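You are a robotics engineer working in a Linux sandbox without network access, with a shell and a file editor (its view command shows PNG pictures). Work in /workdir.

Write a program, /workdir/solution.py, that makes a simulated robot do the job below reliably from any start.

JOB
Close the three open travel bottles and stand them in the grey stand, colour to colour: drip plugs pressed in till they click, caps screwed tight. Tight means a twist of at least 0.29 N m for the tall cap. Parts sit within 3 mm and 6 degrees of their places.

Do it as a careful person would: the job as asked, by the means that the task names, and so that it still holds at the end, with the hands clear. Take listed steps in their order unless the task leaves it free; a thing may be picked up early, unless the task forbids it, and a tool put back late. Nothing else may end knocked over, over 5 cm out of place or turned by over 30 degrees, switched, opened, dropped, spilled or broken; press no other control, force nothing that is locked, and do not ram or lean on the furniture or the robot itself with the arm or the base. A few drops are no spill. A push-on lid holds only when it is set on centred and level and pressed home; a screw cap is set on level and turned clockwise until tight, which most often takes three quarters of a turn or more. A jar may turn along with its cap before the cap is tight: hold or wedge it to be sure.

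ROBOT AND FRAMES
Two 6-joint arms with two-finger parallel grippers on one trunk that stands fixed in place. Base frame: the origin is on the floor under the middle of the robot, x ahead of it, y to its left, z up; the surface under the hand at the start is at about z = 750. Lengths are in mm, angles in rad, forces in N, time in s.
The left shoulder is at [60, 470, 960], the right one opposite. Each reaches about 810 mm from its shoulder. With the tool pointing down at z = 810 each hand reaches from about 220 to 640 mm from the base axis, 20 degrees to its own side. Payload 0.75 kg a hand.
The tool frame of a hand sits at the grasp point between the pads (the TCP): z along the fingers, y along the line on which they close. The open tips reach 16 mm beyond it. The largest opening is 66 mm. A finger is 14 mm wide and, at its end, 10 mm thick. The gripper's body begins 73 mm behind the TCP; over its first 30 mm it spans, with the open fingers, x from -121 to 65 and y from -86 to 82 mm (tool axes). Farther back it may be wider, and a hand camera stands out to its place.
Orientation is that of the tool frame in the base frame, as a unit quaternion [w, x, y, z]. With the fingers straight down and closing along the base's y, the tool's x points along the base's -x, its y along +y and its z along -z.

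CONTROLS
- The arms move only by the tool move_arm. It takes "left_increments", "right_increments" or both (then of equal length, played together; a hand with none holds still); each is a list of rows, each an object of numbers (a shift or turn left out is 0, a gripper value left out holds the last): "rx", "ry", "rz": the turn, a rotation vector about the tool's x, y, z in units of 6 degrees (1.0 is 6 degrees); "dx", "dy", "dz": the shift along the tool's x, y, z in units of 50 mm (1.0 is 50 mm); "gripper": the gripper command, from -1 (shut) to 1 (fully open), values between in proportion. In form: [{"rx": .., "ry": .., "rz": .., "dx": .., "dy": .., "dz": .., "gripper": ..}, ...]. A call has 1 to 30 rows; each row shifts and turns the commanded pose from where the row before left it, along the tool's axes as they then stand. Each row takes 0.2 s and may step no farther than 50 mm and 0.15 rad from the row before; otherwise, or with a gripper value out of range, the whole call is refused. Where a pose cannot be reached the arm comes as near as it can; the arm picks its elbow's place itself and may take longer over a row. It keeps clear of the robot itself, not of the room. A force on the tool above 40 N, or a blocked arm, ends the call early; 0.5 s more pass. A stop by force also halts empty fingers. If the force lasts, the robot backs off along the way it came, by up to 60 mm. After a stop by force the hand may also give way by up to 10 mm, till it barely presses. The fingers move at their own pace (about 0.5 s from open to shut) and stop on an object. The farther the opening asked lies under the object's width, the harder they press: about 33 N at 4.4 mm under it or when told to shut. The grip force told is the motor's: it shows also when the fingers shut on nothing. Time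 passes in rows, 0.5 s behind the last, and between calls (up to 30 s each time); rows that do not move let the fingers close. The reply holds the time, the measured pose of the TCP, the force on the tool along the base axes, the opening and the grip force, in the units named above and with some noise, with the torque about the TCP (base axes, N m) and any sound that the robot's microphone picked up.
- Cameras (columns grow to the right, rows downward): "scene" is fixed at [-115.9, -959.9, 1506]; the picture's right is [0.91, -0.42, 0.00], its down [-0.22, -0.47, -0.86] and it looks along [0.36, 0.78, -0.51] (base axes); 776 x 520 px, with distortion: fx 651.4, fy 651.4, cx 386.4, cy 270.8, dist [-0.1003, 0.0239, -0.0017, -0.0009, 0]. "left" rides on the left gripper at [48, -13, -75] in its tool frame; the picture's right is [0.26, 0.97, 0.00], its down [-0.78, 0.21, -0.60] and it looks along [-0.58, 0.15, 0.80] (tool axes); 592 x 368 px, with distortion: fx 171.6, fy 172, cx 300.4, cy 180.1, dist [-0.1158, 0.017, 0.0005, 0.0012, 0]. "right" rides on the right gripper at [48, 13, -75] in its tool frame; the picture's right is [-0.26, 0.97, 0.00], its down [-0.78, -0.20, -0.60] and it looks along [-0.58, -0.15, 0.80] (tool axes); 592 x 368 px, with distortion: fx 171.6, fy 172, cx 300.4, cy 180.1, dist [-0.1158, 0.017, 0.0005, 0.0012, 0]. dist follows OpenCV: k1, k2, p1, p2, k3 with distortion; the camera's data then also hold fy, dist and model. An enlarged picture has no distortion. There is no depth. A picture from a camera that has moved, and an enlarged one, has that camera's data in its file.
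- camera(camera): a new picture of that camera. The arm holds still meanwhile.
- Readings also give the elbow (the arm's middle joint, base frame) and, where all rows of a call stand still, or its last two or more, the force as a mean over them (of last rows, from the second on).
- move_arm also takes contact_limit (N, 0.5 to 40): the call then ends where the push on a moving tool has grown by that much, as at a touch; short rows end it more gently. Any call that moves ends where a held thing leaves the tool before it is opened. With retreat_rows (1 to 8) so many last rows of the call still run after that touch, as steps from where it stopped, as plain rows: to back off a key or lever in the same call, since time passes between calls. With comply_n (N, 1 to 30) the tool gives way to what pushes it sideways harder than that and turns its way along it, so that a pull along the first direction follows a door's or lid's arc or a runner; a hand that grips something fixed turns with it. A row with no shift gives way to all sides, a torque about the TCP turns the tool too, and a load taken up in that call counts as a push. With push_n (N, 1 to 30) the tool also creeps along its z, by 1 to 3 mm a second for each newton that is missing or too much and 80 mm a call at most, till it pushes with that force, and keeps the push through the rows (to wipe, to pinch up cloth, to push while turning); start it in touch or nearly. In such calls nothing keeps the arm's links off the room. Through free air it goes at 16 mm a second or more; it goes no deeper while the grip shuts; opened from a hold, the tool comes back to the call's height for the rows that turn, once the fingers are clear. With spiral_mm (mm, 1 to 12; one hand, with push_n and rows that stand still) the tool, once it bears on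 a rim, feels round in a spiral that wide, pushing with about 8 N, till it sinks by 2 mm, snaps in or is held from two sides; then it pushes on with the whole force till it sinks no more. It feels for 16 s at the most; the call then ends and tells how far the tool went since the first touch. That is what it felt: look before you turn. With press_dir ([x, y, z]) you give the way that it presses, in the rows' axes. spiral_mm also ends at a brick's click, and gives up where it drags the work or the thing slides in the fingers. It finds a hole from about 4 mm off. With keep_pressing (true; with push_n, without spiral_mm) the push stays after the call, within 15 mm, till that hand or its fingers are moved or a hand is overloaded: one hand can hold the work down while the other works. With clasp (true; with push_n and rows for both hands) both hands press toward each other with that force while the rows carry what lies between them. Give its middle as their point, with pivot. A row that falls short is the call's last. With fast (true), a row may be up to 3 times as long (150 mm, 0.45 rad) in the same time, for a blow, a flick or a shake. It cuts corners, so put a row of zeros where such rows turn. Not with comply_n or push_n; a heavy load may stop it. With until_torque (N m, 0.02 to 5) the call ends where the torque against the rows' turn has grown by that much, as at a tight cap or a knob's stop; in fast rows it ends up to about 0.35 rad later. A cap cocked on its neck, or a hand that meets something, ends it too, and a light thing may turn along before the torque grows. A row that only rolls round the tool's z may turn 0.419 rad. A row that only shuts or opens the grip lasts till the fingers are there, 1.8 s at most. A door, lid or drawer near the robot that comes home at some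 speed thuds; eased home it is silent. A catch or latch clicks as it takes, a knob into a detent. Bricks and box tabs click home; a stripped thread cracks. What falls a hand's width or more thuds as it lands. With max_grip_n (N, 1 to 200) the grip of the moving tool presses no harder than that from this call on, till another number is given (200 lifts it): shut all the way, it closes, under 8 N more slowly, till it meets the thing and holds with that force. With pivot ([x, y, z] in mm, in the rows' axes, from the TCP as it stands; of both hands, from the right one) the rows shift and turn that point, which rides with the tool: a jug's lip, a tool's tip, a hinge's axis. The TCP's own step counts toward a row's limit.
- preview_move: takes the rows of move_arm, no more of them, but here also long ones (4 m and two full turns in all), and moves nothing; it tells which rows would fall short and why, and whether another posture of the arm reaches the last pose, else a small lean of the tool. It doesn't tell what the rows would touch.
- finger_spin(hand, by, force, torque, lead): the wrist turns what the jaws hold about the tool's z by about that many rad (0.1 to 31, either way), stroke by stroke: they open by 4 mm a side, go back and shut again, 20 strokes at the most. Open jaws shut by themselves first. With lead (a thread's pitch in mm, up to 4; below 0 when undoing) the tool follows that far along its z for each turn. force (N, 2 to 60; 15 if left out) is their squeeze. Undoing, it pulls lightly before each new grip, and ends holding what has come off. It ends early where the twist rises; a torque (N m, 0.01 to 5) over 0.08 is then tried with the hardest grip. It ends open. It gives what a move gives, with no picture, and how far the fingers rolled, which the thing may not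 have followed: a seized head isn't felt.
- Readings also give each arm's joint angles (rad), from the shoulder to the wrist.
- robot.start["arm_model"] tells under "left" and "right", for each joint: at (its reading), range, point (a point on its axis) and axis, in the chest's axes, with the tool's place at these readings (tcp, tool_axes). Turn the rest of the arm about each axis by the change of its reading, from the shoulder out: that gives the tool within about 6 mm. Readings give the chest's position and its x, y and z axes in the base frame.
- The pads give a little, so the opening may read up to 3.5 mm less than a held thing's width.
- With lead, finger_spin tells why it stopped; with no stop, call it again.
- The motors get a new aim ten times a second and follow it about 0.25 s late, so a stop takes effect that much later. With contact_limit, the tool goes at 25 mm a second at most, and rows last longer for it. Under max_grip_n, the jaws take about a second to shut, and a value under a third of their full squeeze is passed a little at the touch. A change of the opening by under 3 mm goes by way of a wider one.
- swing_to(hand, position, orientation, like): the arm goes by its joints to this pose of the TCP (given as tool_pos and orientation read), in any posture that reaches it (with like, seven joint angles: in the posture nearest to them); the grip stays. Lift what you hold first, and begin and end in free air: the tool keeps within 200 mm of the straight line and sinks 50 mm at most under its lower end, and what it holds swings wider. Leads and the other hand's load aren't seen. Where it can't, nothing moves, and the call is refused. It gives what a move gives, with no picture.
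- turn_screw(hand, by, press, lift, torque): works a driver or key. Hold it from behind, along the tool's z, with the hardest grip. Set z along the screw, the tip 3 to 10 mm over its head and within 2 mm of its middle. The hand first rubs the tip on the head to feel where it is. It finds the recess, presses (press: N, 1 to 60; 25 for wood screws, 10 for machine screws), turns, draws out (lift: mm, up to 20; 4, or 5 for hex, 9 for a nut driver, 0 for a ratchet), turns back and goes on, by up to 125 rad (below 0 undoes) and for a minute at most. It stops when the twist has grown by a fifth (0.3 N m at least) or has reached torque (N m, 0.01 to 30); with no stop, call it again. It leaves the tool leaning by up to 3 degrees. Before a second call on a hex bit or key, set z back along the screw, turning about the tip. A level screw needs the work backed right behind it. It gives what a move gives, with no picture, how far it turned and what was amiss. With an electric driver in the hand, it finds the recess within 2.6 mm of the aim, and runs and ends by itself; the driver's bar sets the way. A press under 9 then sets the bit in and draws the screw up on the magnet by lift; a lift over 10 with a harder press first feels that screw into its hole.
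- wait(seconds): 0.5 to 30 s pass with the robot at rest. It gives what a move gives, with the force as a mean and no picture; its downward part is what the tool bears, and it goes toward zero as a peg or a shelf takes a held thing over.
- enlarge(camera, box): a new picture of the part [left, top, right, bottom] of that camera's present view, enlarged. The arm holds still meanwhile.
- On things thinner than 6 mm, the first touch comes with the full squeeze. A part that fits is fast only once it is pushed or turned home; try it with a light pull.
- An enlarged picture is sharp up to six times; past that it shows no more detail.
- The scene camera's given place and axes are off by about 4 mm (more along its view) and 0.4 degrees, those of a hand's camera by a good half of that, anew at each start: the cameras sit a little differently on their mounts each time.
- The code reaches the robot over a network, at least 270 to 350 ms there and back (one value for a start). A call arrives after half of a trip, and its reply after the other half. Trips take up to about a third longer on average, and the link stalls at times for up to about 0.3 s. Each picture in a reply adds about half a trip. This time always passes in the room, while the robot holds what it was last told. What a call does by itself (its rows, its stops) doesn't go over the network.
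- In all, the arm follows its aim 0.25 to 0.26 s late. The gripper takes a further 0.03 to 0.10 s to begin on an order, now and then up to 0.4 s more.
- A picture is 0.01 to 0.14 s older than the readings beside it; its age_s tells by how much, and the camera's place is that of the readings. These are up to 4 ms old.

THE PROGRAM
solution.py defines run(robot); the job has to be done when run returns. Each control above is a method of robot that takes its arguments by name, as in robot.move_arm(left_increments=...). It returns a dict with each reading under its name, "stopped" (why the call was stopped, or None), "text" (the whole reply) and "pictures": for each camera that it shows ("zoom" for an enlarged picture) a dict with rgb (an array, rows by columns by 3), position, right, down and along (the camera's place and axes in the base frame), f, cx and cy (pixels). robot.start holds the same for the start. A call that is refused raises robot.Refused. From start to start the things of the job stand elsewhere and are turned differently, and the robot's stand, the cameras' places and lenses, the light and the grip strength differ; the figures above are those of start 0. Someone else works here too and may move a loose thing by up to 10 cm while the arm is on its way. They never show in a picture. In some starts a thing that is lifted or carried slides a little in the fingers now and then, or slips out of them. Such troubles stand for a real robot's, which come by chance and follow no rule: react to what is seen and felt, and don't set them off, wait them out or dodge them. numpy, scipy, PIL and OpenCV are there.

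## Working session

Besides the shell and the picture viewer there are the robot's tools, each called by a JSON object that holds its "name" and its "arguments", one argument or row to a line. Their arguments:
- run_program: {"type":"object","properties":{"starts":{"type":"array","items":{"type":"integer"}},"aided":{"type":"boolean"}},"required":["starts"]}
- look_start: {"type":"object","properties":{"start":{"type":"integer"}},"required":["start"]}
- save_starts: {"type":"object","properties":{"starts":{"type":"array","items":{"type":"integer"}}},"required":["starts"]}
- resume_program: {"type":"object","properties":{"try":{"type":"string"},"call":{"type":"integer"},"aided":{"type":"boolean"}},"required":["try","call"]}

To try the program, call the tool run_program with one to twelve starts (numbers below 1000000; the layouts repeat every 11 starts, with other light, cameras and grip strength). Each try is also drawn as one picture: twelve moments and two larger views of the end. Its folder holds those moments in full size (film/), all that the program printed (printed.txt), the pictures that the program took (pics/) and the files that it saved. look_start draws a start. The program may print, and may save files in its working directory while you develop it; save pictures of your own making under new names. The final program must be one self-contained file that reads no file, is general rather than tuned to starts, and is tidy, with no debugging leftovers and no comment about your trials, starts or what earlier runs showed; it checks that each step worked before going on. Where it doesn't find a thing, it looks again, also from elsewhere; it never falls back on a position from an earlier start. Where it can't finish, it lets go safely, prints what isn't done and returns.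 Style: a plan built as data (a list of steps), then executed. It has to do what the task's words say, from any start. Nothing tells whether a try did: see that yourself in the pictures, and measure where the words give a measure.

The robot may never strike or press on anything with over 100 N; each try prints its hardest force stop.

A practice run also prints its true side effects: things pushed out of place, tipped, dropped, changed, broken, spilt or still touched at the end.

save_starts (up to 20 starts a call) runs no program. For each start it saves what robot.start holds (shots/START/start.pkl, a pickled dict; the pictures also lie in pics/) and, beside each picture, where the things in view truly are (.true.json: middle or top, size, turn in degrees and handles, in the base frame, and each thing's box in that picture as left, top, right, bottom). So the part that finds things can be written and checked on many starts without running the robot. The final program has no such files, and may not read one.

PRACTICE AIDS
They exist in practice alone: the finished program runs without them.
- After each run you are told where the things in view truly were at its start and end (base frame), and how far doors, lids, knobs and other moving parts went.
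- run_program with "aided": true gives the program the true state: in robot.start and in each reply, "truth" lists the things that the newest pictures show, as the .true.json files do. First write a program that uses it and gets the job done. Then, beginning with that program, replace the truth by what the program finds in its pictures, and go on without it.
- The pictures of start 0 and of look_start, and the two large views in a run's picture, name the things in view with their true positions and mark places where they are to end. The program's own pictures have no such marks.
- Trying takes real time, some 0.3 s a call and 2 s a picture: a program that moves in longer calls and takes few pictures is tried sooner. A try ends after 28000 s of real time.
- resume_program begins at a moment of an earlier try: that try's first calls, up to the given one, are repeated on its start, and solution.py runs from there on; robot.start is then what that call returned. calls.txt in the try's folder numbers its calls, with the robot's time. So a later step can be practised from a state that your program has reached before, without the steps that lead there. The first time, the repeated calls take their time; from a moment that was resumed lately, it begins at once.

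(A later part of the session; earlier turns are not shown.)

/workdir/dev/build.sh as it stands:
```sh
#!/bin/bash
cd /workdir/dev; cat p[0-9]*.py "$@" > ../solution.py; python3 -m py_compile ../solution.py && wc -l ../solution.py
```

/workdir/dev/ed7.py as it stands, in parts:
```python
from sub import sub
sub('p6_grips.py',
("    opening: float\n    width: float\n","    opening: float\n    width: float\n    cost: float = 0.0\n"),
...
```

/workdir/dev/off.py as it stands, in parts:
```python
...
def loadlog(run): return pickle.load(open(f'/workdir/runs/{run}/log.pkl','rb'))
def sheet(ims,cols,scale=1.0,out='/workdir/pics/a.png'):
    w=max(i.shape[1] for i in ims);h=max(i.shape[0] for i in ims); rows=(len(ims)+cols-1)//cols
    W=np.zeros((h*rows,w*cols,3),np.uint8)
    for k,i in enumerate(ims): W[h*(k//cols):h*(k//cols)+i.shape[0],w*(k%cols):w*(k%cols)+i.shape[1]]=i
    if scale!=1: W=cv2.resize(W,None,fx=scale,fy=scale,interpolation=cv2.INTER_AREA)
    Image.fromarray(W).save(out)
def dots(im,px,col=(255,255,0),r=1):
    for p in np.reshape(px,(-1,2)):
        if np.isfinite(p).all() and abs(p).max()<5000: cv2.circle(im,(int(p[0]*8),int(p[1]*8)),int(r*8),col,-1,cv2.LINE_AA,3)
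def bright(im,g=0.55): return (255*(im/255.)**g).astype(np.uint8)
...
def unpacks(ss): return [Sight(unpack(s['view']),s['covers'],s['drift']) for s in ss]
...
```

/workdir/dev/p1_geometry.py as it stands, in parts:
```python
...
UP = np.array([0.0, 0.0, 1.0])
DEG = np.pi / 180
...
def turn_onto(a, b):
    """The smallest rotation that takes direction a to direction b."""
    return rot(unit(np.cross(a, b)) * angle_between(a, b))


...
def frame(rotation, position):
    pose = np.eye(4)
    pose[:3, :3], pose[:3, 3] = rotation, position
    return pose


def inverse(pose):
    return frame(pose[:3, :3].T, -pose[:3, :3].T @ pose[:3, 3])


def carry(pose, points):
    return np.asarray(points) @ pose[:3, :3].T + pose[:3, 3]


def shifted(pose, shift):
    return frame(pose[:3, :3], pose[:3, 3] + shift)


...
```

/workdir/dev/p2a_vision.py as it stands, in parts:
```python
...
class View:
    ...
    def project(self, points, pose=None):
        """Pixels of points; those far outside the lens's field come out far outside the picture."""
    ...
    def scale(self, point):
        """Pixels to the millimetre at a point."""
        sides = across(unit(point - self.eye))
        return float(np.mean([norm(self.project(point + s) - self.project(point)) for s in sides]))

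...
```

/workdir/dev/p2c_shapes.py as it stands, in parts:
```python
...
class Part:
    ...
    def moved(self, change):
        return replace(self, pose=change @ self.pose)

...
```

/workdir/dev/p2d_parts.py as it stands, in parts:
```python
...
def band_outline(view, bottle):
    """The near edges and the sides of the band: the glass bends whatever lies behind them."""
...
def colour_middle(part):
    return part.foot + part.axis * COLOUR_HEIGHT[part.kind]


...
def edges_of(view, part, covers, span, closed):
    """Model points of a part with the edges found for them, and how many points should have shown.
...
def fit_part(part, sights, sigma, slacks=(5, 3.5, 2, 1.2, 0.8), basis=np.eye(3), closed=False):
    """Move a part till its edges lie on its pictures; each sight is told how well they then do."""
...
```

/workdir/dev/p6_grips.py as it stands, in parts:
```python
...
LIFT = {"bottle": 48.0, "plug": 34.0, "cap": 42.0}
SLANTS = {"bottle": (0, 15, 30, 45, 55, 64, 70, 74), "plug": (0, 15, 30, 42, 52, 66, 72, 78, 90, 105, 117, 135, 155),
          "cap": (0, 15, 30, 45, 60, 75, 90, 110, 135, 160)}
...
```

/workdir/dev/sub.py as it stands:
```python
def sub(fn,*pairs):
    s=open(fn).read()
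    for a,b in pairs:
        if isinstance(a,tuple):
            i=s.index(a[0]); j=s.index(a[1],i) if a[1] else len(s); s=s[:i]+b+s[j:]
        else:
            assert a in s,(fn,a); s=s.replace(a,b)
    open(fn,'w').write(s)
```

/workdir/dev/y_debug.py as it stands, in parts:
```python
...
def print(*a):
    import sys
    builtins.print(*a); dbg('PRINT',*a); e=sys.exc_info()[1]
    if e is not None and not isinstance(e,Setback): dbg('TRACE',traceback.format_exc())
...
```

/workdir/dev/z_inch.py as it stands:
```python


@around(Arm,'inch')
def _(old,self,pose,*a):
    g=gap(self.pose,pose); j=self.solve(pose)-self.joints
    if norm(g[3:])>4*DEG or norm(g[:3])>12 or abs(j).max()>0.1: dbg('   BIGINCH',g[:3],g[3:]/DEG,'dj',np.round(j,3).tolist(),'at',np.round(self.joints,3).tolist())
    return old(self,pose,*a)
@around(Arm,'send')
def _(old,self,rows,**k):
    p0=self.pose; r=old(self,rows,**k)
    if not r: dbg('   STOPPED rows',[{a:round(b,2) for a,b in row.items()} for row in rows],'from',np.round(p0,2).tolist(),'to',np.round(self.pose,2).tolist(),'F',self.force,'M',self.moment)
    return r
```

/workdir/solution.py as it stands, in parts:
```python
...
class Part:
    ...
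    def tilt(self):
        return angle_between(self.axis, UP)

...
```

```bash
cd /workdir/dev; sed -n 175,200p p2d_parts.py; cat > t_tilt.py <<'EOF'
from off import *
L=[e for e in loadlog('034_start205') if e['tag']=='load' and e['seen'][:2]==('bottle','blue')]
ims=[]
for e in (L[0],L[2]):
    s=unpacks([e['sight']])[0]; v=s.view; seen=Part(*e['seen']); 
    up=seen.moved(frame(turn_onto(seen.axis,UP),np.zeros(3))); up=up.shifted(colour_middle(seen)-colour_middle(up))
    up=fit_part(up,[s],[2.5,.6,2.5,.01,.002,.01],basis=v.tool[:3,:3]); print('upright share',s.share,up.foot,'seen',seen.foot,seen.tilt/DEG,e['truth']['centre'],e['truth']['tilt'],'eye',carry(inverse(up.pose),v.eye),v.scale(up.middle))
    for p in (seen,up):
        c=v.project(colour_middle(p)).astype(int); k=4
        x0,y0=max(c[0]-75,0),max(c[1]-55,0)
        im=cv2.resize(bright(v.raw,.6)[y0:y0+130,x0:x0+150],None,fx=k,fy=k,interpolation=cv2.INTER_CUBIC)
        f=lambda px:(px-[x0,y0]+.5)*k-.5
        dots(im,f(band_outline(v,p)[1]),(255,255,0),2)
        rows,_=edges_of(v,p,s.covers,2,False); dots(im,f(rows[:,3:5]),(255,0,0),1.5)
        ims.append(im)
sheet(ims,2)
EOF
python3 t_tilt.py
```

```text
            rows, sight.count = edges_of(aimed, replace(part, pose=pose), sight.covers, span, closed)
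            data.append((carry(inverse(pose), rows[:, :3]), rows[:, 3:5], rows[:, 5:], max(0.4, span / 6)))

        def misfits(x):
            pose = centre @ nudge(x[:6]) @ local
            return [((sights[k].view.project(carry(pose, points), camera(k, x)) - edges) * normals).sum(1)
                    for k, (points, edges, normals, _) in enumerate(data)]

        x, _ = robust_fit(lambda x: np.concatenate([m / d[3] for m, d in zip(misfits(x), data)]),
                          x, sigma, 1.0, 2)
    for k, (sight, scale, misfit) in enumerate(zip(sights, scales, misfits(x))):
        sight.fitted_pose = camera(k, x)
        sight.share = min(1.0, (abs(misfit) < max(0.8, 0.4 * scale)).sum() / max(sight.count, 25))
    return replace(part, pose=centre @ nudge(x[:6]) @ local)


def agreement(sights):
    """How well a fit suits its pictures, with the worst of three or more left out."""
    shares = sorted(sight.share for sight in sights)
    return float(np.mean(shares[-2:]) * 0.85 + np.mean(shares) * 0.15) if len(shares) > 1 else 0.0


def resting(kind, colour, spot, floor, tilt=0.0, heading=0.0):
    """A part at rest on a floor, with the middle of its colour over a spot."""
    part = Part(kind, colour, frame(rot_z(heading) @ rot_y(tilt), np.zeros(3)))
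    return part.shifted(spot - colour_middle(part)).set_on(floor)
upright share 0.8048780487804879 [ 457.03 -365.52  797.59] seen [ 456.97 -364.57  797.23] 1.3862623411137236 [462.0, -362.0, 843.0] 1 eye [15.98 83.55 62.54] 2.4079377767956345
upright share 0.7674418604651163 [444.06  -3.02 815.73] seen [440.25  -1.14 814.62] 5.2189406210629485 [450.0, 1.0, 861.0] 0 eye [16.36 83.21 62.67] 2.394142571736113
```

View /workdir/pics/a.png

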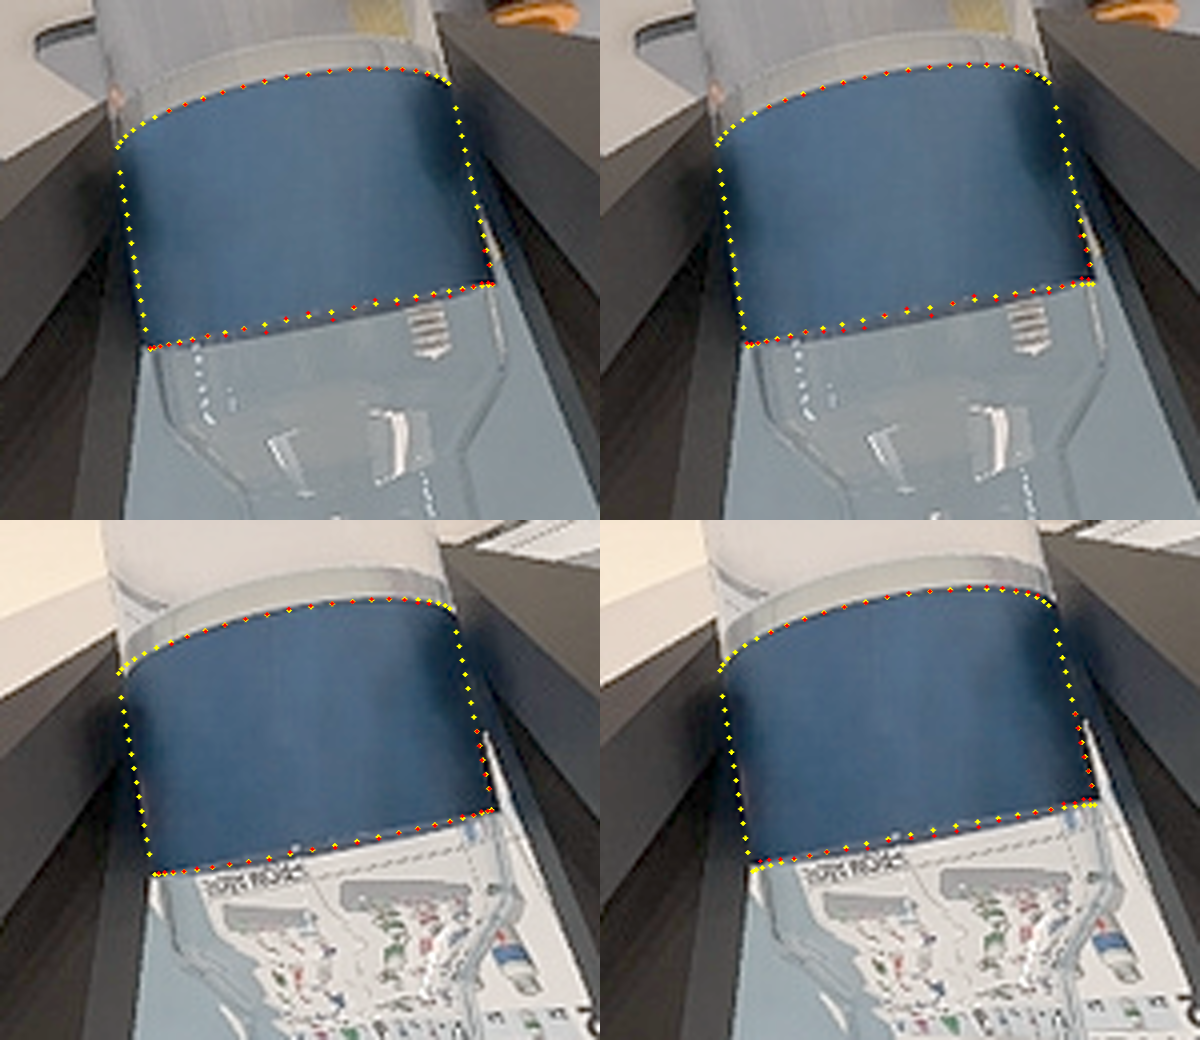

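```bash
cd /workdir/dev; python3 - <<'EOF'
from sub import sub
sub('p6_grips.py',
 ('''SLANTS = {"bottle": (0, 15, 30, 45, 55, 64, 70, 74),''','''# At 45 degrees the camera would be level with the upper edge of a bottle's band and misjudge the bottle's tilt.
SLANTS = {"bottle": (0, 15, 30, 40, 55, 64, 70, 74),'''))
EOF
./build.sh; awk 'length>120' ../solution.py; python3 -m pyflakes ../solution.py 2>&1 | head; mkdir -p old/v27; cp p*.py ../solution.py old/v27/; diff old/v26/solution.py ../solution.py
```

```text
2673 ../solution.py
python3.13: No module named pyflakes
131a132,134
> UNTURNED = np.zeros(6)
> 
> 
175,176c178,179
<     def solve(self, pose, least_bend=0.2):
<         """Joints for a pose with the elbow up and the forearm unflipped, or None."""
---
>     def solve(self, pose, least_bend=0.2, like=UNTURNED):
>         """Joints for a pose with the elbow up and the forearm turned least from another posture, or None."""
187c190,191
<         swivel = (np.arctan2(rest[1, 2], rest[0, 2]) + np.pi / 2) % np.pi - np.pi / 2
---
>         least_swivel = self.sign * like[3] - np.pi / 2
>         swivel = (np.arctan2(rest[1, 2], rest[0, 2]) - least_swivel) % np.pi + least_swivel
1135a1140,1147
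>     def onward(self, poses):
>         """Joints for poses that follow on from the present one, without turning the wrist over."""
>         path = [self.joints]
>         for pose in poses:
>             joints = self.true.solve(pose, 0.1, path[-1])
>             path.append(self.solve(pose) if joints is None else joints)
>         return path[1:]
> 
1278c1290
<         return [self.solve(blend(here, pose, share)) for share in shares]
---
>         return self.onward(blend(here, pose, share) for share in shares)
1288c1300,1302
<         joints = self.solve(pose)
---
>         joints = self.onward([pose])[0]
>         if not steady([self.joints, joints]):
>             return self.go(pose, 40, learn)
1387c1401
< def reach_for(arm, pose):
---
> def reach_for(arm, pose, like=UNTURNED):
1391c1405
<         joints = arm.true.solve(shifted(pose, inward * back), 0.35)
---
>         joints = arm.true.solve(shifted(pose, inward * back), 0.35, like)
1413c1427
<     return leg if steady(leg) and abs(np.array(leg)[:, 4]).min() > 0.25 else None
---
>     return leg if steady(leg + [end]) and abs(np.array(leg)[:, 4]).min() > 0.25 else None
1457c1471,1472
<             return joints if pose[2, 3] > height - 5 else reach_for(arm, shifted(pose, UP * (height - pose[2, 3])))
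---
>             rise = height - pose[2, 3]
>             return joints if rise < 5 else reach_for(arm, shifted(pose, UP * rise), joints)
1849c1864,1865
< SLANTS = {"bottle": (0, 15, 30, 45, 55, 64, 70, 74), "plug": (0, 15, 30, 42, 52, 66, 72, 78, 90, 105, 117, 135, 155),
---
> # At 45 degrees the camera would be level with the upper edge of a bottle's band and misjudge the bottle's tilt.
> SLANTS = {"bottle": (0, 15, 30, 40, 55, 64, 70, 74), "plug": (0, 15, 30, 42, 52, 66, 72, 78, 90, 105, 117, 135, 155),
2399c2415
<         joints = arm.solve(shifted(arm.pose, -UP * 1.5))
---
>         path = arm.onward([shifted(arm.pose, -UP * 1.5)] * 2)
2404c2420
<             arm.follow([joints] * 2, 0, force)
---
>             arm.follow(path, 0, force)
2430c2446
<         def joints(angle, total):
---
>         def pose(angle, total):
2432,2433c2448
<             spin = frame(rot_z(-angle), cap.middle - UP * drop) @ frame(np.eye(3), -cap.middle)
<             return worker.solve(spin @ start)
---
>             return frame(rot_z(-angle), cap.middle - UP * drop) @ frame(np.eye(3), -cap.middle) @ start
2440c2455
<                 worker.follow([joints(angle + share, turned + share) for share in (step / 2, step)], 0, 3)
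---
>                 worker.follow(worker.onward(pose(angle + share, turned + share) for share in (step / 2, step)), 0, 3)
2450,2451c2465,2466
<             worker.follow([joints(back, turned) for back in backs])
<             regrip = worker.true.pose(joints(0, turned))
---
>             worker.follow(worker.onward(pose(back, turned) for back in backs))
>             regrip = pose(0, turned)
```

{"name": "run_program", "arguments": {
  "starts": [220,221,222,223,224,225,226,227,228,229,230,231]
}}

```text
start 220: the program ran to its end; ended at 1303 s after 812 calls; force stops 0; side effects: none; picture: runs/035_start220/film.png
truly, at the start (base frame, mm): blue-banded bottle middle [559.0, -31.0, 796.0], turned 63.0 degrees; pink-banded bottle middle [459.0, 182.0, 802.0], turned 126.0 degrees; green-banded bottle middle [384.0, 176.0, 802.0], turned 137.0 degrees; drip plug middle [404.0, -187.0, 768.0], turned 160.0 degrees; tall cap middle [284.0, 272.0, 766.0], turned -178.0 degrees; drip plug middle [480.0, -15.0, 767.0], turned 162.0 degrees; tall cap middle [434.0, -137.0, 772.0], turned 139.0 degrees; drip plug middle [449.0, 99.0, 767.0], turned -168.0 degrees; tall cap middle [318.0, -265.0, 764.0], turned -2.0 degrees; bottle stand middle [348.0, -11.0, 769.0], turned -90.0 degrees; bottle board middle [383.0, -21.0, 758.0], turned -90.0 degrees; wipes box middle [413.0, 480.0, 758.0], turned -95.0 degrees; lens box middle [308.0, 485.0, 759.0], turned -86.0 degrees; washed cap middle [311.0, -485.0, 767.0], turned -90.0 degrees; bottle leaflet middle [712.0, -42.0, 883.0], turned -90.0 degrees
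truly, at the end (base frame, mm): blue-banded bottle middle [351.0, 44.0, 808.0], turned -46.0 degrees; pink-banded bottle middle [351.0, -16.0, 808.0], turned 101.0 degrees; green-banded bottle middle [352.0, -76.0, 808.0], turned 122.0 degrees; tall cap middle [351.0, 44.0, 856.0], turned 13.0 degrees; tall cap middle [351.0, -16.0, 856.0], turned 170.0 degrees; tall cap middle [352.0, -76.0, 856.0], turned -48.0 degrees; bottle brush middle [378.0, -545.0, 812.0], turned -90.0 degrees; short peg middle [418.0, -500.0, 780.0], turned -90.0 degrees; washed cap middle [311.0, -485.0, 767.0], turned -90.0 degrees; lens box middle [308.0, 485.0, 759.0], turned -86.0 degrees; washed cap middle [311.0, -545.0, 767.0], turned -90.0 degrees; wipes box middle [413.0, 480.0, 758.0], turned -95.0 degrees; long peg middle [493.0, -485.0, 795.0], turned -90.0 degrees; long peg middle [493.0, -545.0, 795.0], turned -90.0 degrees; short peg middle [418.0, -590.0, 780.0], turned -90.0 degrees; peg board middle [403.0, -545.0, 764.0], turned -90.0 degrees
Setback while trying to press the pink drip plug in till it clicks: the fingers do not get to the pink plug
All three bottles are closed and stand in their holes.

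start 221: the program ran to its end; ended at 1289 s after 814 calls; force stops 0; side effects: none; picture: runs/035_start221/film.png
truly, at the start (base frame, mm): blue-banded bottle middle [399.0, 142.0, 796.0], turned 174.0 degrees; pink-banded bottle middle [437.0, -260.0, 802.0], turned -65.0 degrees; green-banded bottle middle [546.0, -169.0, 802.0], turned -29.0 degrees; drip plug middle [447.0, -360.0, 759.0], turned -141.0 degrees; tall cap middle [589.0, -53.0, 766.0], turned -98.0 degrees; drip plug middle [458.0, -42.0, 767.0], turned 66.0 degrees; tall cap middle [313.0, -300.0, 772.0], turned 130.0 degrees; drip plug middle [330.0, -152.0, 767.0], turned -41.0 degrees; tall cap middle [455.0, 64.0, 772.0], turned -22.0 degrees; bottle stand middle [398.0, -111.0, 769.0], turned -90.0 degrees; bottle board middle [433.0, -121.0, 758.0], turned -90.0 degrees
truly, at the end (base frame, mm): blue-banded bottle middle [401.0, -55.0, 808.0], turned 161.0 degrees; pink-banded bottle middle [401.0, -115.0, 808.0], turned 17.0 degrees; green-banded bottle middle [401.0, -173.0, 808.0], turned -15.0 degrees; tall cap middle [401.0, -55.0, 856.0], turned -156.0 degrees; tall cap middle [401.0, -115.0, 856.0], turned 45.0 degrees; tall cap middle [401.0, -173.0, 856.0], turned -136.0 degrees; bottle brush middle [428.0, -645.0, 812.0], turned -90.0 degrees; washed cap middle [361.0, -585.0, 767.0], turned -90.0 degrees; short peg middle [468.0, -600.0, 780.0], turned -90.0 degrees; washed cap middle [361.0, -645.0, 767.0], turned -90.0 degrees; long peg middle [543.0, -585.0, 795.0], turned -90.0 degrees; peg board middle [453.0, -645.0, 764.0], turned -90.0 degrees; washed cap middle [361.0, -705.0, 767.0], turned -90.0 degrees; long peg middle [543.0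, -645.0, 795.0], turned -90.0 degrees; short peg middle [468.0, -690.0, 780.0], turned -90.0 degrees; long peg middle [543.0, -705.0, 795.0], turned -90.0 degrees
All three bottles are closed and stand in their holes.

start 222: the program ran to its end; ended at 1283 s after 791 calls; force stops 0; side effects: none; picture: runs/035_start222/film.png
truly, at the start (base frame, mm): blue-banded bottle middle [423.0, 88.0, 802.0], turned 103.0 degrees; pink-banded bottle middle [513.0, 137.0, 802.0], turned -147.0 degrees; green-banded bottle middle [585.0, -69.0, 796.0], turned 155.0 degrees; drip plug middle [638.0, -265.0, 761.0], turned -88.0 degrees; tall cap middle [459.0, -116.0, 772.0], turned -99.0 degrees; drip plug middle [498.0, -182.0, 767.0], turned 104.0 degrees; tall cap middle [586.0, 31.0, 766.0], turned 61.0 degrees; drip plug middle [411.0, -359.0, 761.0], turned -115.0 degrees; tall cap middle [295.0, -86.0, 770.0], turned -10.0 degrees; bottle stand middle [398.0, -61.0, 769.0], turned -90.0 degrees; bottle board middle [433.0, -71.0, 758.0], turned -90.0 degrees; lens box middle [358.0, 435.0, 759.0], turned -86.0 degrees; washed cap middle [361.0, -535.0, 767.0], turned -90.0 degrees; wipes box middle [463.0, 430.0, 758.0], turned -95.0 degrees; short peg middle [468.0, -550.0, 780.0], turned -90.0 degrees; long peg middle [543.0, -535.0, 795.0], turned -90.0 degrees
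truly, at the end (base frame, mm): blue-banded bottle middle [400.0, -4.0, 808.0], turned 73.0 degrees; pink-banded bottle middle [401.0, -64.0, 808.0], turned -150.0 degrees; green-banded bottle middle [400.0, -123.0, 808.0], turned 136.0 degrees; tall cap middle [400.0, -4.0, 856.0], turned 5.0 degrees; tall cap middle [401.0, -64.0, 856.0], turned -47.0 degrees; tall cap middle [400.0, -123.0, 856.0], turned -96.0 degrees; bottle brush middle [428.0, -595.0, 812.0], turned -90.0 degrees; washed cap middle [361.0, -535.0, 767.0], turned -90.0 degrees; lens box middle [358.0, 435.0, 759.0], turned -86.0 degrees; washed cap middle [361.0, -595.0, 767.0], turned -90.0 degrees; short peg middle [468.0, -550.0, 780.0], turned -90.0 degrees; wipes box middle [463.0, 430.0, 758.0], turned -95.0 degrees; long peg middle [543.0, -535.0, 795.0], turned -90.0 degrees; washed cap middle [361.0, -655.0, 767.0], turned -90.0 degrees; peg board middle [453.0, -595.0, 764.0], turned -90.0 degrees; short peg middle [468.0, -640.0, 780.0], turned -90.0 degrees
Setback while trying to set the blue cap on its bottle: the fingers do not get to the blue cap
All three bottles are closed and stand in their holes.

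start 223: the program ran to its end; ended at 1416 s after 829 calls; force stops 0; side effects: none; picture: runs/035_start223/film.png
truly, at the start (base frame, mm): blue-banded bottle middle [598.0, 108.0, 796.0], turned 38.0 degrees; pink-banded bottle middle [451.0, 97.0, 802.0], turned -117.0 degrees; green-banded bottle middle [520.0, 33.0, 802.0], turned 36.0 degrees; drip plug middle [467.0, -188.0, 767.0], turned -25.0 degrees; tall cap middle [297.0, -17.0, 770.0], turned -76.0 degrees; drip plug middle [278.0, -130.0, 759.0], turned -119.0 degrees; tall cap middle [583.0, -206.0, 766.0], turned 97.0 degrees; drip plug middle [332.0, -307.0, 759.0], turned -172.0 degrees; tall cap middle [513.0, -30.0, 772.0], turned -148.0 degrees; bottle stand middle [398.0, -61.0, 769.0], turned -90.0 degrees; bottle board middle [433.0, -71.0, 758.0], turned -90.0 degrees; lens box middle [358.0, 435.0, 759.0], turned -86.0 degrees; wipes box middle [463.0, 430.0, 758.0], turned -95.0 degrees
truly, at the end (base frame, mm): blue-banded bottle middle [399.0, -3.0, 808.0], turned 14.0 degrees; pink-banded bottle middle [399.0, -63.0, 808.0], turned -166.0 degrees; green-banded bottle middle [399.0, -123.0, 808.0], turned -13.0 degrees; tall cap middle [399.0, -3.0, 856.0], turned 149.0 degrees; tall cap middle [399.0, -63.0, 856.0], turned 50.0 degrees; tall cap middle [399.0, -123.0, 856.0], turned 129.0 degrees; bottle brush middle [428.0, -595.0, 812.0], turned -90.0 degrees; washed cap middle [361.0, -535.0, 767.0], turned -90.0 degrees; lens box middle [358.0, 435.0, 759.0], turned -86.0 degrees; washed cap middle [361.0, -595.0, 767.0], turned -90.0 degrees; short peg middle [468.0, -550.0, 780.0], turned -90.0 degrees; wipes box middle [463.0, 430.0,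 758.0], turned -95.0 degrees; long peg middle [543.0, -535.0, 795.0], turned -90.0 degrees; washed cap middle [361.0, -655.0, 767.0], turned -90.0 degrees; peg board middle [453.0, -595.0, 764.0], turned -90.0 degrees; short peg middle [468.0, -640.0, 780.0], turned -90.0 degrees
All three bottles are closed and stand in their holes.

start 224: the program ran to its end; ended at 1325 s after 842 calls; force stops 0; side effects: none; picture: runs/035_start224/film.png
truly, at the start (base frame, mm): blue-banded bottle middle [439.0, 163.0, 796.0], turned -116.0 degrees; pink-banded bottle middle [644.0, -90.0, 796.0], turned 123.0 degrees; green-banded bottle middle [596.0, 128.0, 796.0], turned -35.0 degrees; drip plug middle [526.0, -396.0, 761.0], turned -110.0 degrees; tall cap middle [362.0, 115.0, 766.0], turned -76.0 degrees; drip plug middle [625.0, 8.0, 761.0], turned 39.0 degrees; tall cap middle [325.0, -109.0, 764.0], turned -80.0 degrees; drip plug middle [559.0, -194.0, 767.0], turned 75.0 degrees; tall cap middle [326.0, 14.0, 764.0], turned 82.0 degrees; bottle brush middle [478.0, -645.0, 812.0], turned -90.0 degrees; washed cap middle [411.0, -705.0, 767.0], turned -90.0 degrees; washed cap middle [411.0, -645.0, 767.0], turned -90.0 degrees; washed cap middle [411.0, -585.0, 767.0], turned -90.0 degrees; short peg middle [518.0, -690.0, 780.0], turned -90.0 degrees; peg board middle [503.0, -645.0, 764.0], turned -90.0 degrees; short peg middle [518.0, -600.0, 780.0], turned -90.0 degrees
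truly, at the end (base frame, mm): blue-banded bottle middle [450.0, -55.0, 808.0], turned -104.0 degrees; pink-banded bottle middle [451.0, -115.0, 808.0], turned 49.0 degrees; green-banded bottle middle [451.0, -174.0, 808.0], turned -89.0 degrees; tall cap middle [450.0, -55.0, 856.0], turned -154.0 degrees; tall cap middle [451.0, -115.0, 856.0], turned -30.0 degrees; tall cap middle [451.0, -174.0, 856.0], turned 66.0 degrees; washed cap middle [411.0, -585.0, 767.0], turned -90.0 degrees; lens box middle [408.0, 385.0, 759.0], turned -86.0 degrees; washed cap middle [411.0, -645.0, 767.0], turned -90.0 degrees; wipes box middle [513.0, 380.0, 758.0], turned -95.0 degrees; short peg middle [518.0, -600.0, 780.0], turned -90.0 degrees; washed cap middle [411.0, -705.0, 767.0], turned -90.0 degrees; long peg middle [593.0, -585.0, 795.0], turned -90.0 degrees; peg board middle [503.0, -645.0, 764.0], turned -90.0 degrees; long peg middle [593.0, -645.0, 795.0], turned -90.0 degrees; long peg middle [593.0, -705.0, 795.0], turned -90.0 degrees
Setback while trying to set the green cap on its bottle: the right arm has no clear way
Setback while trying to move the green bottle to its own hole: the fingers do not get to the green bottle
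Setback while trying to screw the blue cap tight: the fingers do not get to the blue cap
All three bottles are closed and stand in their holes.

start 225: the program ran to its end; ended at 1311 s after 811 calls; force stops 0; side effects: none; picture: runs/035_start225/film.png
truly, at the start (base frame, mm): blue-banded bottle middle [327.0, 251.0, 802.0], turned -156.0 degrees; pink-banded bottle middle [615.0, 145.0, 796.0], turned 13.0 degrees; green-banded bottle middle [339.0, 349.0, 796.0], turned -149.0 degrees; drip plug middle [330.0, 129.0, 767.0], turned -94.0 degrees; tall cap middle [594.0, 40.0, 764.0], turned 88.0 degrees; drip plug middle [328.0, -25.0, 767.0], turned 60.0 degrees; tall cap middle [501.0, 97.0, 772.0], turned 66.0 degrees; drip plug middle [458.0, 4.0, 767.0], turned -23.0 degrees; tall cap middle [495.0, -72.0, 772.0], turned 55.0 degrees; bottle stand middle [398.0, 89.0, 769.0], turned -90.0 degrees; bottle board middle [433.0, 79.0, 758.0], turned -90.0 degrees; washed cap middle [361.0, -385.0, 767.0], turned -90.0 degrees; lens box middle [358.0, 585.0, 759.0], turned -86.0 degrees; short peg middle [468.0, -400.0, 780.0], turned -90.0 degrees; wipes box middle [463.0, 580.0, 758.0], turned -95.0 degrees; long peg middle [543.0, -385.0, 795.0], turned -90.0 degrees
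truly, at the end (base frame, mm): blue-banded bottle middle [401.0, 151.0, 808.0], turned -161.0 degrees; pink-banded bottle middle [400.0, 92.0, 808.0], turned 74.0 degrees; green-banded bottle middle [400.0, 32.0, 808.0], turned 166.0 degrees; tall cap middle [401.0, 151.0, 856.0], turned -94.0 degrees; tall cap middle [400.0, 92.0, 856.0], turned -53.0 degrees; tall cap middle [400.0, 32.0, 856.0], turned -11.0 degrees; bottle brush middle [428.0, -445.0, 812.0], turned -90.0 degrees; washed cap middle [361.0, -445.0, 767.0], turned -90.0 degrees; washed cap middle [361.0, -505.0, 767.0], turned -90.0 degrees; washed cap middle [361.0, -385.0, 767.0], turned -90.0 degrees; short peg middle [468.0, -490.0, 780.0], turned -90.0 degrees; short peg middle [468.0, -400.0, 780.0], turned -90.0 degrees; lens box middle [358.0, 585.0, 759.0], turned -86.0 degrees; peg board middle [453.0, -445.0, 764.0], turned -90.0 degrees; long peg middle [543.0, -445.0, 795.0], turned -90.0 degrees; long peg middle [543.0, -505.0, 795.0], turned -90.0 degrees
All three bottles are closed and stand in their holes.

start 226: the program ran to its end; ended at 1278 s after 796 calls; force stops 0; side effects: none; picture: runs/035_start226/film.png
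truly, at the start (base frame, mm): blue-banded bottle middle [626.0, 81.0, 796.0], turned 8.0 degrees; pink-banded bottle middle [524.0, 276.0, 802.0], turned -111.0 degrees; green-banded bottle middle [460.0, 298.0, 802.0], turned 115.0 degrees; drip plug middle [284.0, 259.0, 761.0], turned 180.0 degrees; tall cap middle [486.0, -132.0, 766.0], turned 108.0 degrees; drip plug middle [568.0, -9.0, 764.0], turned -61.0 degrees; tall cap middle [290.0, 81.0, 766.0], turned -6.0 degrees; drip plug middle [550.0, 123.0, 767.0], turned 137.0 degrees; tall cap middle [539.0, -149.0, 766.0], turned -18.0 degrees; bottle stand middle [398.0, 139.0, 769.0], turned -90.0 degrees; washed cap middle [361.0, -335.0, 767.0], turned -90.0 degrees; bottle board middle [433.0, 129.0, 758.0], turned -90.0 degrees; bottle brush middle [428.0, -395.0, 812.0], turned -90.0 degrees; short peg middle [468.0, -350.0, 780.0], turned -90.0 degrees; washed cap middle [361.0, -395.0, 767.0], turned -90.0 degrees; long peg middle [543.0, -335.0, 795.0], turned -90.0 degrees
truly, at the end (base frame, mm): blue-banded bottle middle [403.0, 202.0, 808.0], turned 75.0 degrees; pink-banded bottle middle [403.0, 143.0, 808.0], turned -168.0 degrees; green-banded bottle middle [402.0, 83.0, 808.0], turned 73.0 degrees; tall cap middle [403.0, 202.0, 856.0], turned 115.0 degrees; tall cap middle [403.0, 143.0, 856.0], turned -78.0 degrees; tall cap middle [402.0, 83.0, 856.0], turned -37.0 degrees; bottle brush middle [428.0, -395.0, 812.0], turned -90.0 degrees; washed cap middle [361.0, -455.0, 767.0], turned -90.0 degrees; washed cap middle [361.0, -395.0, 767.0], turned -90.0 degrees; short peg middle [468.0, -440.0, 780.0], turned -90.0 degrees; washed cap middle [361.0, -335.0, 767.0], turned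 -90.0 degrees; short peg middle [468.0, -350.0, 780.0], turned -90.0 degrees; peg board middle [453.0, -395.0, 764.0], turned -90.0 degrees; long peg middle [543.0, -455.0, 795.0], turned -90.0 degrees; long peg middle [543.0, -395.0, 795.0], turned -90.0 degrees; lens box middle [358.0, 635.0, 759.0], turned -86.0 degrees
Setback while trying to press the pink drip plug in till it clicks: the pink plug is not where it was
All three bottles are closed and stand in their holes.

start 227: the program ran to its end; ended at 1381 s after 812 calls; force stops 0; side effects: none; picture: runs/035_start227/film.png
truly, at the start (base frame, mm): blue-banded bottle middle [463.0, -363.0, 796.0], turned 142.0 degrees; pink-banded bottle middle [646.0, 8.0, 796.0], turned -3.0 degrees; green-banded bottle middle [365.0, 83.0, 802.0], turned 87.0 degrees; drip plug middle [332.0, 14.0, 759.0], turned -156.0 degrees; tall cap middle [589.0, -220.0, 772.0], turned 177.0 degrees; drip plug middle [619.0, 93.0, 764.0], turned 50.0 degrees; tall cap middle [425.0, -302.0, 766.0], turned 98.0 degrees; drip plug middle [507.0, -18.0, 767.0], turned -176.0 degrees; tall cap middle [633.0, -85.0, 766.0], turned 8.0 degrees; bottle stand middle [448.0, -61.0, 769.0], turned -90.0 degrees; bottle board middle [483.0, -71.0, 758.0], turned -90.0 degrees; washed cap middle [411.0, -535.0, 767.0], turned -90.0 degrees; bottle brush middle [478.0, -595.0, 812.0], turned -90.0 degrees; short peg middle [518.0, -550.0, 780.0], turned -90.0 degrees; washed cap middle [411.0, -595.0, 767.0], turned -90.0 degrees; long peg middle [593.0, -535.0, 795.0], turned -90.0 degrees
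truly, at the end (base frame, mm): blue-banded bottle middle [450.0, -5.0, 808.0], turned -164.0 degrees; pink-banded bottle middle [450.0, -65.0, 808.0], turned -78.0 degrees; green-banded bottle middle [451.0, -124.0, 808.0], turned 102.0 degrees; tall cap middle [450.0, -5.0, 856.0], turned 93.0 degrees; tall cap middle [450.0, -65.0, 856.0], turned 71.0 degrees; tall cap middle [451.0, -124.0, 856.0], turned -55.0 degrees; bottle brush middle [478.0, -595.0, 812.0], turned -90.0 degrees; washed cap middle [411.0, -535.0, 767.0], turned -90.0 degrees; lens box middle [408.0, 435.0, 759.0], turned -86.0 degrees; washed cap middle [411.0, -595.0, 767.0], turned -90.0 degrees; short peg middle [518.0, -550.0, 780.0], turned -90.0 degrees; wipes box middle [513.0, 430.0, 758.0], turned -95.0 degrees; washed cap middle [411.0, -655.0, 767.0], turned -90.0 degrees; peg board middle [503.0, -595.0, 764.0], turned -90.0 degrees; long peg middle [593.0, -535.0, 795.0], turned -90.0 degrees; short peg middle [518.0, -640.0, 780.0], turned -90.0 degrees
All three bottles are closed and stand in their holes.

start 228: the program ran to its end; ended at 1175 s after 738 calls; force stops 0; side effects: none; picture: runs/035_start228/film.png
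truly, at the start (base frame, mm): blue-banded bottle middle [496.0, 173.0, 802.0], turned -158.0 degrees; pink-banded bottle middle [587.0, -118.0, 796.0], turned 1.0 degrees; green-banded bottle middle [331.0, 263.0, 796.0], turned 8.0 degrees; drip plug middle [312.0, -137.0, 767.0], turned 0.0 degrees; tall cap middle [324.0, -4.0, 772.0], turned -61.0 degrees; drip plug middle [517.0, -296.0, 761.0], turned 75.0 degrees; tall cap middle [536.0, 61.0, 772.0], turned 56.0 degrees; drip plug middle [519.0, -75.0, 767.0], turned 125.0 degrees; tall cap middle [314.0, -184.0, 772.0], turned -105.0 degrees; bottle stand middle [398.0, -11.0, 769.0], turned -90.0 degrees; bottle board middle [433.0, -21.0, 758.0], turned -90.0 degrees; wipes box middle [463.0, 480.0, 758.0], turned -95.0 degrees; lens box middle [358.0, 485.0, 759.0], turned -86.0 degrees; bottle leaflet middle [754.0, -125.0, 883.0], turned -81.0 degrees; washed cap middle [361.0, -485.0, 767.0], turned -90.0 degrees
truly, at the end (base frame, mm): blue-banded bottle middle [400.0, 46.0, 808.0], turned 167.0 degrees; pink-banded bottle middle [401.0, -14.0, 808.0], turned -54.0 degrees; green-banded bottle middle [401.0, -73.0, 808.0], turned -105.0 degrees; tall cap middle [400.0, 46.0, 856.0], turned 170.0 degrees; tall cap middle [401.0, -14.0, 856.0], turned -35.0 degrees; tall cap middle [401.0, -73.0, 856.0], turned 174.0 degrees; bottle brush middle [428.0, -545.0, 812.0], turned -90.0 degrees; washed cap middle [361.0, -485.0, 767.0], turned -90.0 degrees; washed cap middle [361.0, -545.0, 767.0], turned -90.0 degrees; lens box middle [358.0, 485.0, 759.0], turned -86.0 degrees; short peg middle [468.0, -500.0, 780.0], turned -90.0 degrees; washed cap middle [361.0, -605.0, 767.0], turned -90.0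 degrees; wipes box middle [463.0, 480.0, 758.0], turned -95.0 degrees; short peg middle [468.0, -590.0, 780.0], turned -90.0 degrees; peg board middle [453.0, -545.0, 764.0], turned -90.0 degrees; long peg middle [543.0, -485.0, 795.0], turned -90.0 degrees
Setback while trying to press the green drip plug in till it clicks: the green plug is not where it was
All three bottles are closed and stand in their holes.

start 229: the program ran to its end; ended at 1222 s after 769 calls; force stops 0; side effects: none; picture: runs/035_start229/film.png
truly, at the start (base frame, mm): blue-banded bottle middle [577.0, 123.0, 796.0], turned -132.0 degrees; pink-banded bottle middle [362.0, 310.0, 796.0], turned -84.0 degrees; green-banded bottle middle [544.0, 270.0, 796.0], turned 147.0 degrees; drip plug middle [518.0, 66.0, 767.0], turned -14.0 degrees; tall cap middle [468.0, 82.0, 772.0], turned 12.0 degrees; drip plug middle [344.0, -207.0, 759.0], turned 9.0 degrees; tall cap middle [618.0, -183.0, 766.0], turned 50.0 degrees; drip plug middle [604.0, -2.0, 761.0], turned -81.0 degrees; tall cap middle [479.0, -269.0, 766.0], turned 164.0 degrees; bottle stand middle [398.0, 39.0, 769.0], turned -90.0 degrees; bottle board middle [433.0, 29.0, 758.0], turned -90.0 degrees; washed cap middle [361.0, -435.0, 767.0], turned -90.0 degrees; short peg middle [468.0, -450.0, 780.0], turned -90.0 degrees; bottle brush middle [428.0, -495.0, 812.0], turned -90.0 degrees
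truly, at the end (base frame, mm): blue-banded bottle middle [401.0, 101.0, 808.0], turned -164.0 degrees; pink-banded bottle middle [401.0, 42.0, 808.0], turned -136.0 degrees; green-banded bottle middle [400.0, -17.0, 808.0], turned 102.0 degrees; tall cap middle [401.0, 101.0, 856.0], turned -139.0 degrees; tall cap middle [401.0, 42.0, 856.0], turned -17.0 degrees; tall cap middle [400.0, -17.0, 856.0], turned 115.0 degrees; bottle brush middle [428.0, -495.0, 812.0], turned -90.0 degrees; washed cap middle [361.0, -435.0, 767.0], turned -90.0 degrees; washed cap middle [361.0, -495.0, 767.0], turned -90.0 degrees; washed cap middle [361.0, -555.0, 767.0], turned -90.0 degrees; short peg middle [468.0, -450.0, 780.0], turned -90.0 degrees; lens box middle [358.0, 535.0, 759.0], turned -86.0 degrees; short peg middle [468.0, -540.0, 780.0], turned -90.0 degrees; peg board middle [453.0, -495.0, 764.0], turned -90.0 degrees; wipes box middle [463.0, 530.0, 758.0], turned -95.0 degrees; long peg middle [543.0, -435.0, 795.0], turned -90.0 degrees
All three bottles are closed and stand in their holes.

start 230: the program ran to its end; ended at 1313 s after 837 calls; force stops 0; side effects: none; picture: runs/035_start230/film.png
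truly, at the start (base frame, mm): blue-banded bottle middle [593.0, -108.0, 796.0], turned -132.0 degrees; pink-banded bottle middle [535.0, 229.0, 802.0], turned 144.0 degrees; green-banded bottle middle [540.0, 77.0, 802.0], turned 129.0 degrees; drip plug middle [414.0, -110.0, 759.0], turned -34.0 degrees; tall cap middle [463.0, 21.0, 772.0], turned 98.0 degrees; drip plug middle [518.0, 175.0, 767.0], turned 97.0 degrees; tall cap middle [465.0, 94.0, 772.0], turned 67.0 degrees; drip plug middle [498.0, -103.0, 759.0], turned -17.0 degrees; tall cap middle [316.0, 29.0, 772.0], turned -57.0 degrees; bottle stand middle [398.0, 139.0, 769.0], turned -90.0 degrees; bottle board middle [433.0, 129.0, 758.0], turned -90.0 degrees; washed cap middle [361.0, -335.0, 767.0], turned -90.0 degrees; bottle brush middle [428.0, -395.0, 812.0], turned -90.0 degrees; washed cap middle [361.0, -395.0, 767.0], turned -90.0 degrees; short peg middle [468.0, -350.0, 780.0], turned -90.0 degrees
truly, at the end (base frame, mm): blue-banded bottle middle [402.0, 200.0, 808.0], turned -137.0 degrees; pink-banded bottle middle [402.0, 141.0, 808.0], turned 93.0 degrees; green-banded bottle middle [402.0, 82.0, 808.0], turned -139.0 degrees; tall cap middle [402.0, 200.0, 856.0], turned 6.0 degrees; tall cap middle [402.0, 141.0, 856.0], turned -43.0 degrees; tall cap middle [402.0, 82.0, 856.0], turned -170.0 degrees; bottle brush middle [428.0, -395.0, 812.0], turned -90.0 degrees; washed cap middle [361.0, -455.0, 767.0], turned -90.0 degrees; washed cap middle [361.0, -395.0, 767.0], turned -90.0 degrees; short peg middle [468.0, -440.0, 780.0], turned -90.0 degrees; washed cap middle [361.0, -335.0, 767.0], turned -90.0 degrees; short peg middle [468.0, -350.0, 780.0], turned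 -90.0 degrees; peg board middle [453.0, -395.0, 764.0], turned -90.0 degrees; long peg middle [543.0, -455.0, 795.0], turned -90.0 degrees; lens box middle [358.0, 635.0, 759.0], turned -86.0 degrees; long peg middle [543.0, -395.0, 795.0], turned -90.0 degrees
All three bottles are closed and stand in their holes.

start 231: the program ran to its end; ended at 1212 s after 758 calls; force stops 0; side effects: none; picture: runs/035_start231/film.png
truly, at the start (base frame, mm): blue-banded bottle middle [559.0, -31.0, 796.0], turned 63.0 degrees; pink-banded bottle middle [459.0, 182.0, 802.0], turned 126.0 degrees; green-banded bottle middle [384.0, 176.0, 802.0], turned 137.0 degrees; drip plug middle [404.0, -187.0, 768.0], turned 160.0 degrees; tall cap middle [284.0, 272.0, 766.0], turned -178.0 degrees; drip plug middle [480.0, -15.0, 767.0], turned 162.0 degrees; tall cap middle [434.0, -137.0, 772.0], turned 139.0 degrees; drip plug middle [449.0, 99.0, 767.0], turned -168.0 degrees; tall cap middle [318.0, -265.0, 764.0], turned -2.0 degrees; bottle stand middle [348.0, -11.0, 769.0], turned -90.0 degrees; bottle board middle [383.0, -21.0, 758.0], turned -90.0 degrees; wipes box middle [413.0, 480.0, 758.0], turned -95.0 degrees; lens box middle [308.0, 485.0, 759.0], turned -86.0 degrees; bottle leaflet middle [712.0, -42.0, 883.0], turned -90.0 degrees; washed cap middle [311.0, -485.0, 767.0], turned -90.0 degrees; short peg middle [418.0, -500.0, 780.0], turned -90.0 degrees
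truly, at the end (base frame, mm): blue-banded bottle middle [350.0, 45.0, 808.0], turned -44.0 degrees; pink-banded bottle middle [349.0, -15.0, 808.0], turned 92.0 degrees; green-banded bottle middle [350.0, -75.0, 808.0], turned 108.0 degrees; tall cap middle [350.0, 45.0, 856.0], turned 76.0 degrees; tall cap middle [349.0, -15.0, 856.0], turned 91.0 degrees; tall cap middle [350.0, -75.0, 856.0], turned -61.0 degrees; bottle brush middle [378.0, -545.0, 812.0], turned -90.0 degrees; washed cap middle [311.0, -485.0, 767.0], turned -90.0 degrees; short peg middle [418.0, -500.0, 780.0], turned -90.0 degrees; washed cap middle [311.0, -545.0, 767.0], turned -90.0 degrees; lens box middle [308.0, 485.0, 759.0], turned -86.0 degrees; long peg middle [493.0, -485.0, 795.0], turned -90.0 degrees; wipes box middle [413.0, 480.0, 758.0], turned -95.0 degrees; short peg middle [418.0, -590.0, 780.0], turned -90.0 degrees; long peg middle [493.0, -545.0, 795.0], turned -90.0 degrees; peg board middle [403.0, -545.0, 764.0], turned -90.0 degrees
All three bottles are closed and stand in their holes.
```

```bash
cd /workdir/runs; grep -H "do not get to" 0[2-3]*/printed.txt | cut -c1-170; ls -d 0[23]*_start* | wc -l; echo; for s in 220 222 224; do echo == $s; grep -n " wait" 035_start$s/calls.txt | tr '\n' ' '; echo; done; cd ../dev; ./build.sh y_debug.py z_inch.py; sed -i 's/j=self.solve(pose)-self.joints/j=self.onward([pose])[0]-self.joints/' z_inch.py; ./build.sh y_debug.py z_inch.py
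```

```text
025_start100/printed.txt:Setback while trying to stand the green bottle in its hole: the fingers do not get to the green bottle
025_start106/printed.txt:Setback while trying to screw the pink cap tight: the fingers do not get to the pink cap
035_start220/printed.txt:Setback while trying to press the pink drip plug in till it clicks: the fingers do not get to the pink plug
035_start222/printed.txt:Setback while trying to set the blue cap on its bottle: the fingers do not get to the blue cap
035_start224/printed.txt:Setback while trying to move the green bottle to its own hole: the fingers do not get to the green bottle
035_start224/printed.txt:Setback while trying to screw the blue cap tight: the fingers do not get to the blue cap
101

== 220
382:382 620.3 s wait 383:383 621.7 s wait 809:809 1293.8 s wait 810:810 1295.1 s wait 
== 222
636:636 1018.8 s wait 637:637 1020.1 s wait 788:788 1273.3 s wait 789:789 1274.6 s wait 
== 224
205:205 331.3 s wait 206:206 332.6 s wait 350:350 565.6 s wait 351:351 566.9 s wait 726:726 1143.6 s wait 730:730 1149.3 s wait 837:837 1312.7 s wait 838:838 1314.0 s wait 
2805 ../solution.py
2805 ../solution.py
```

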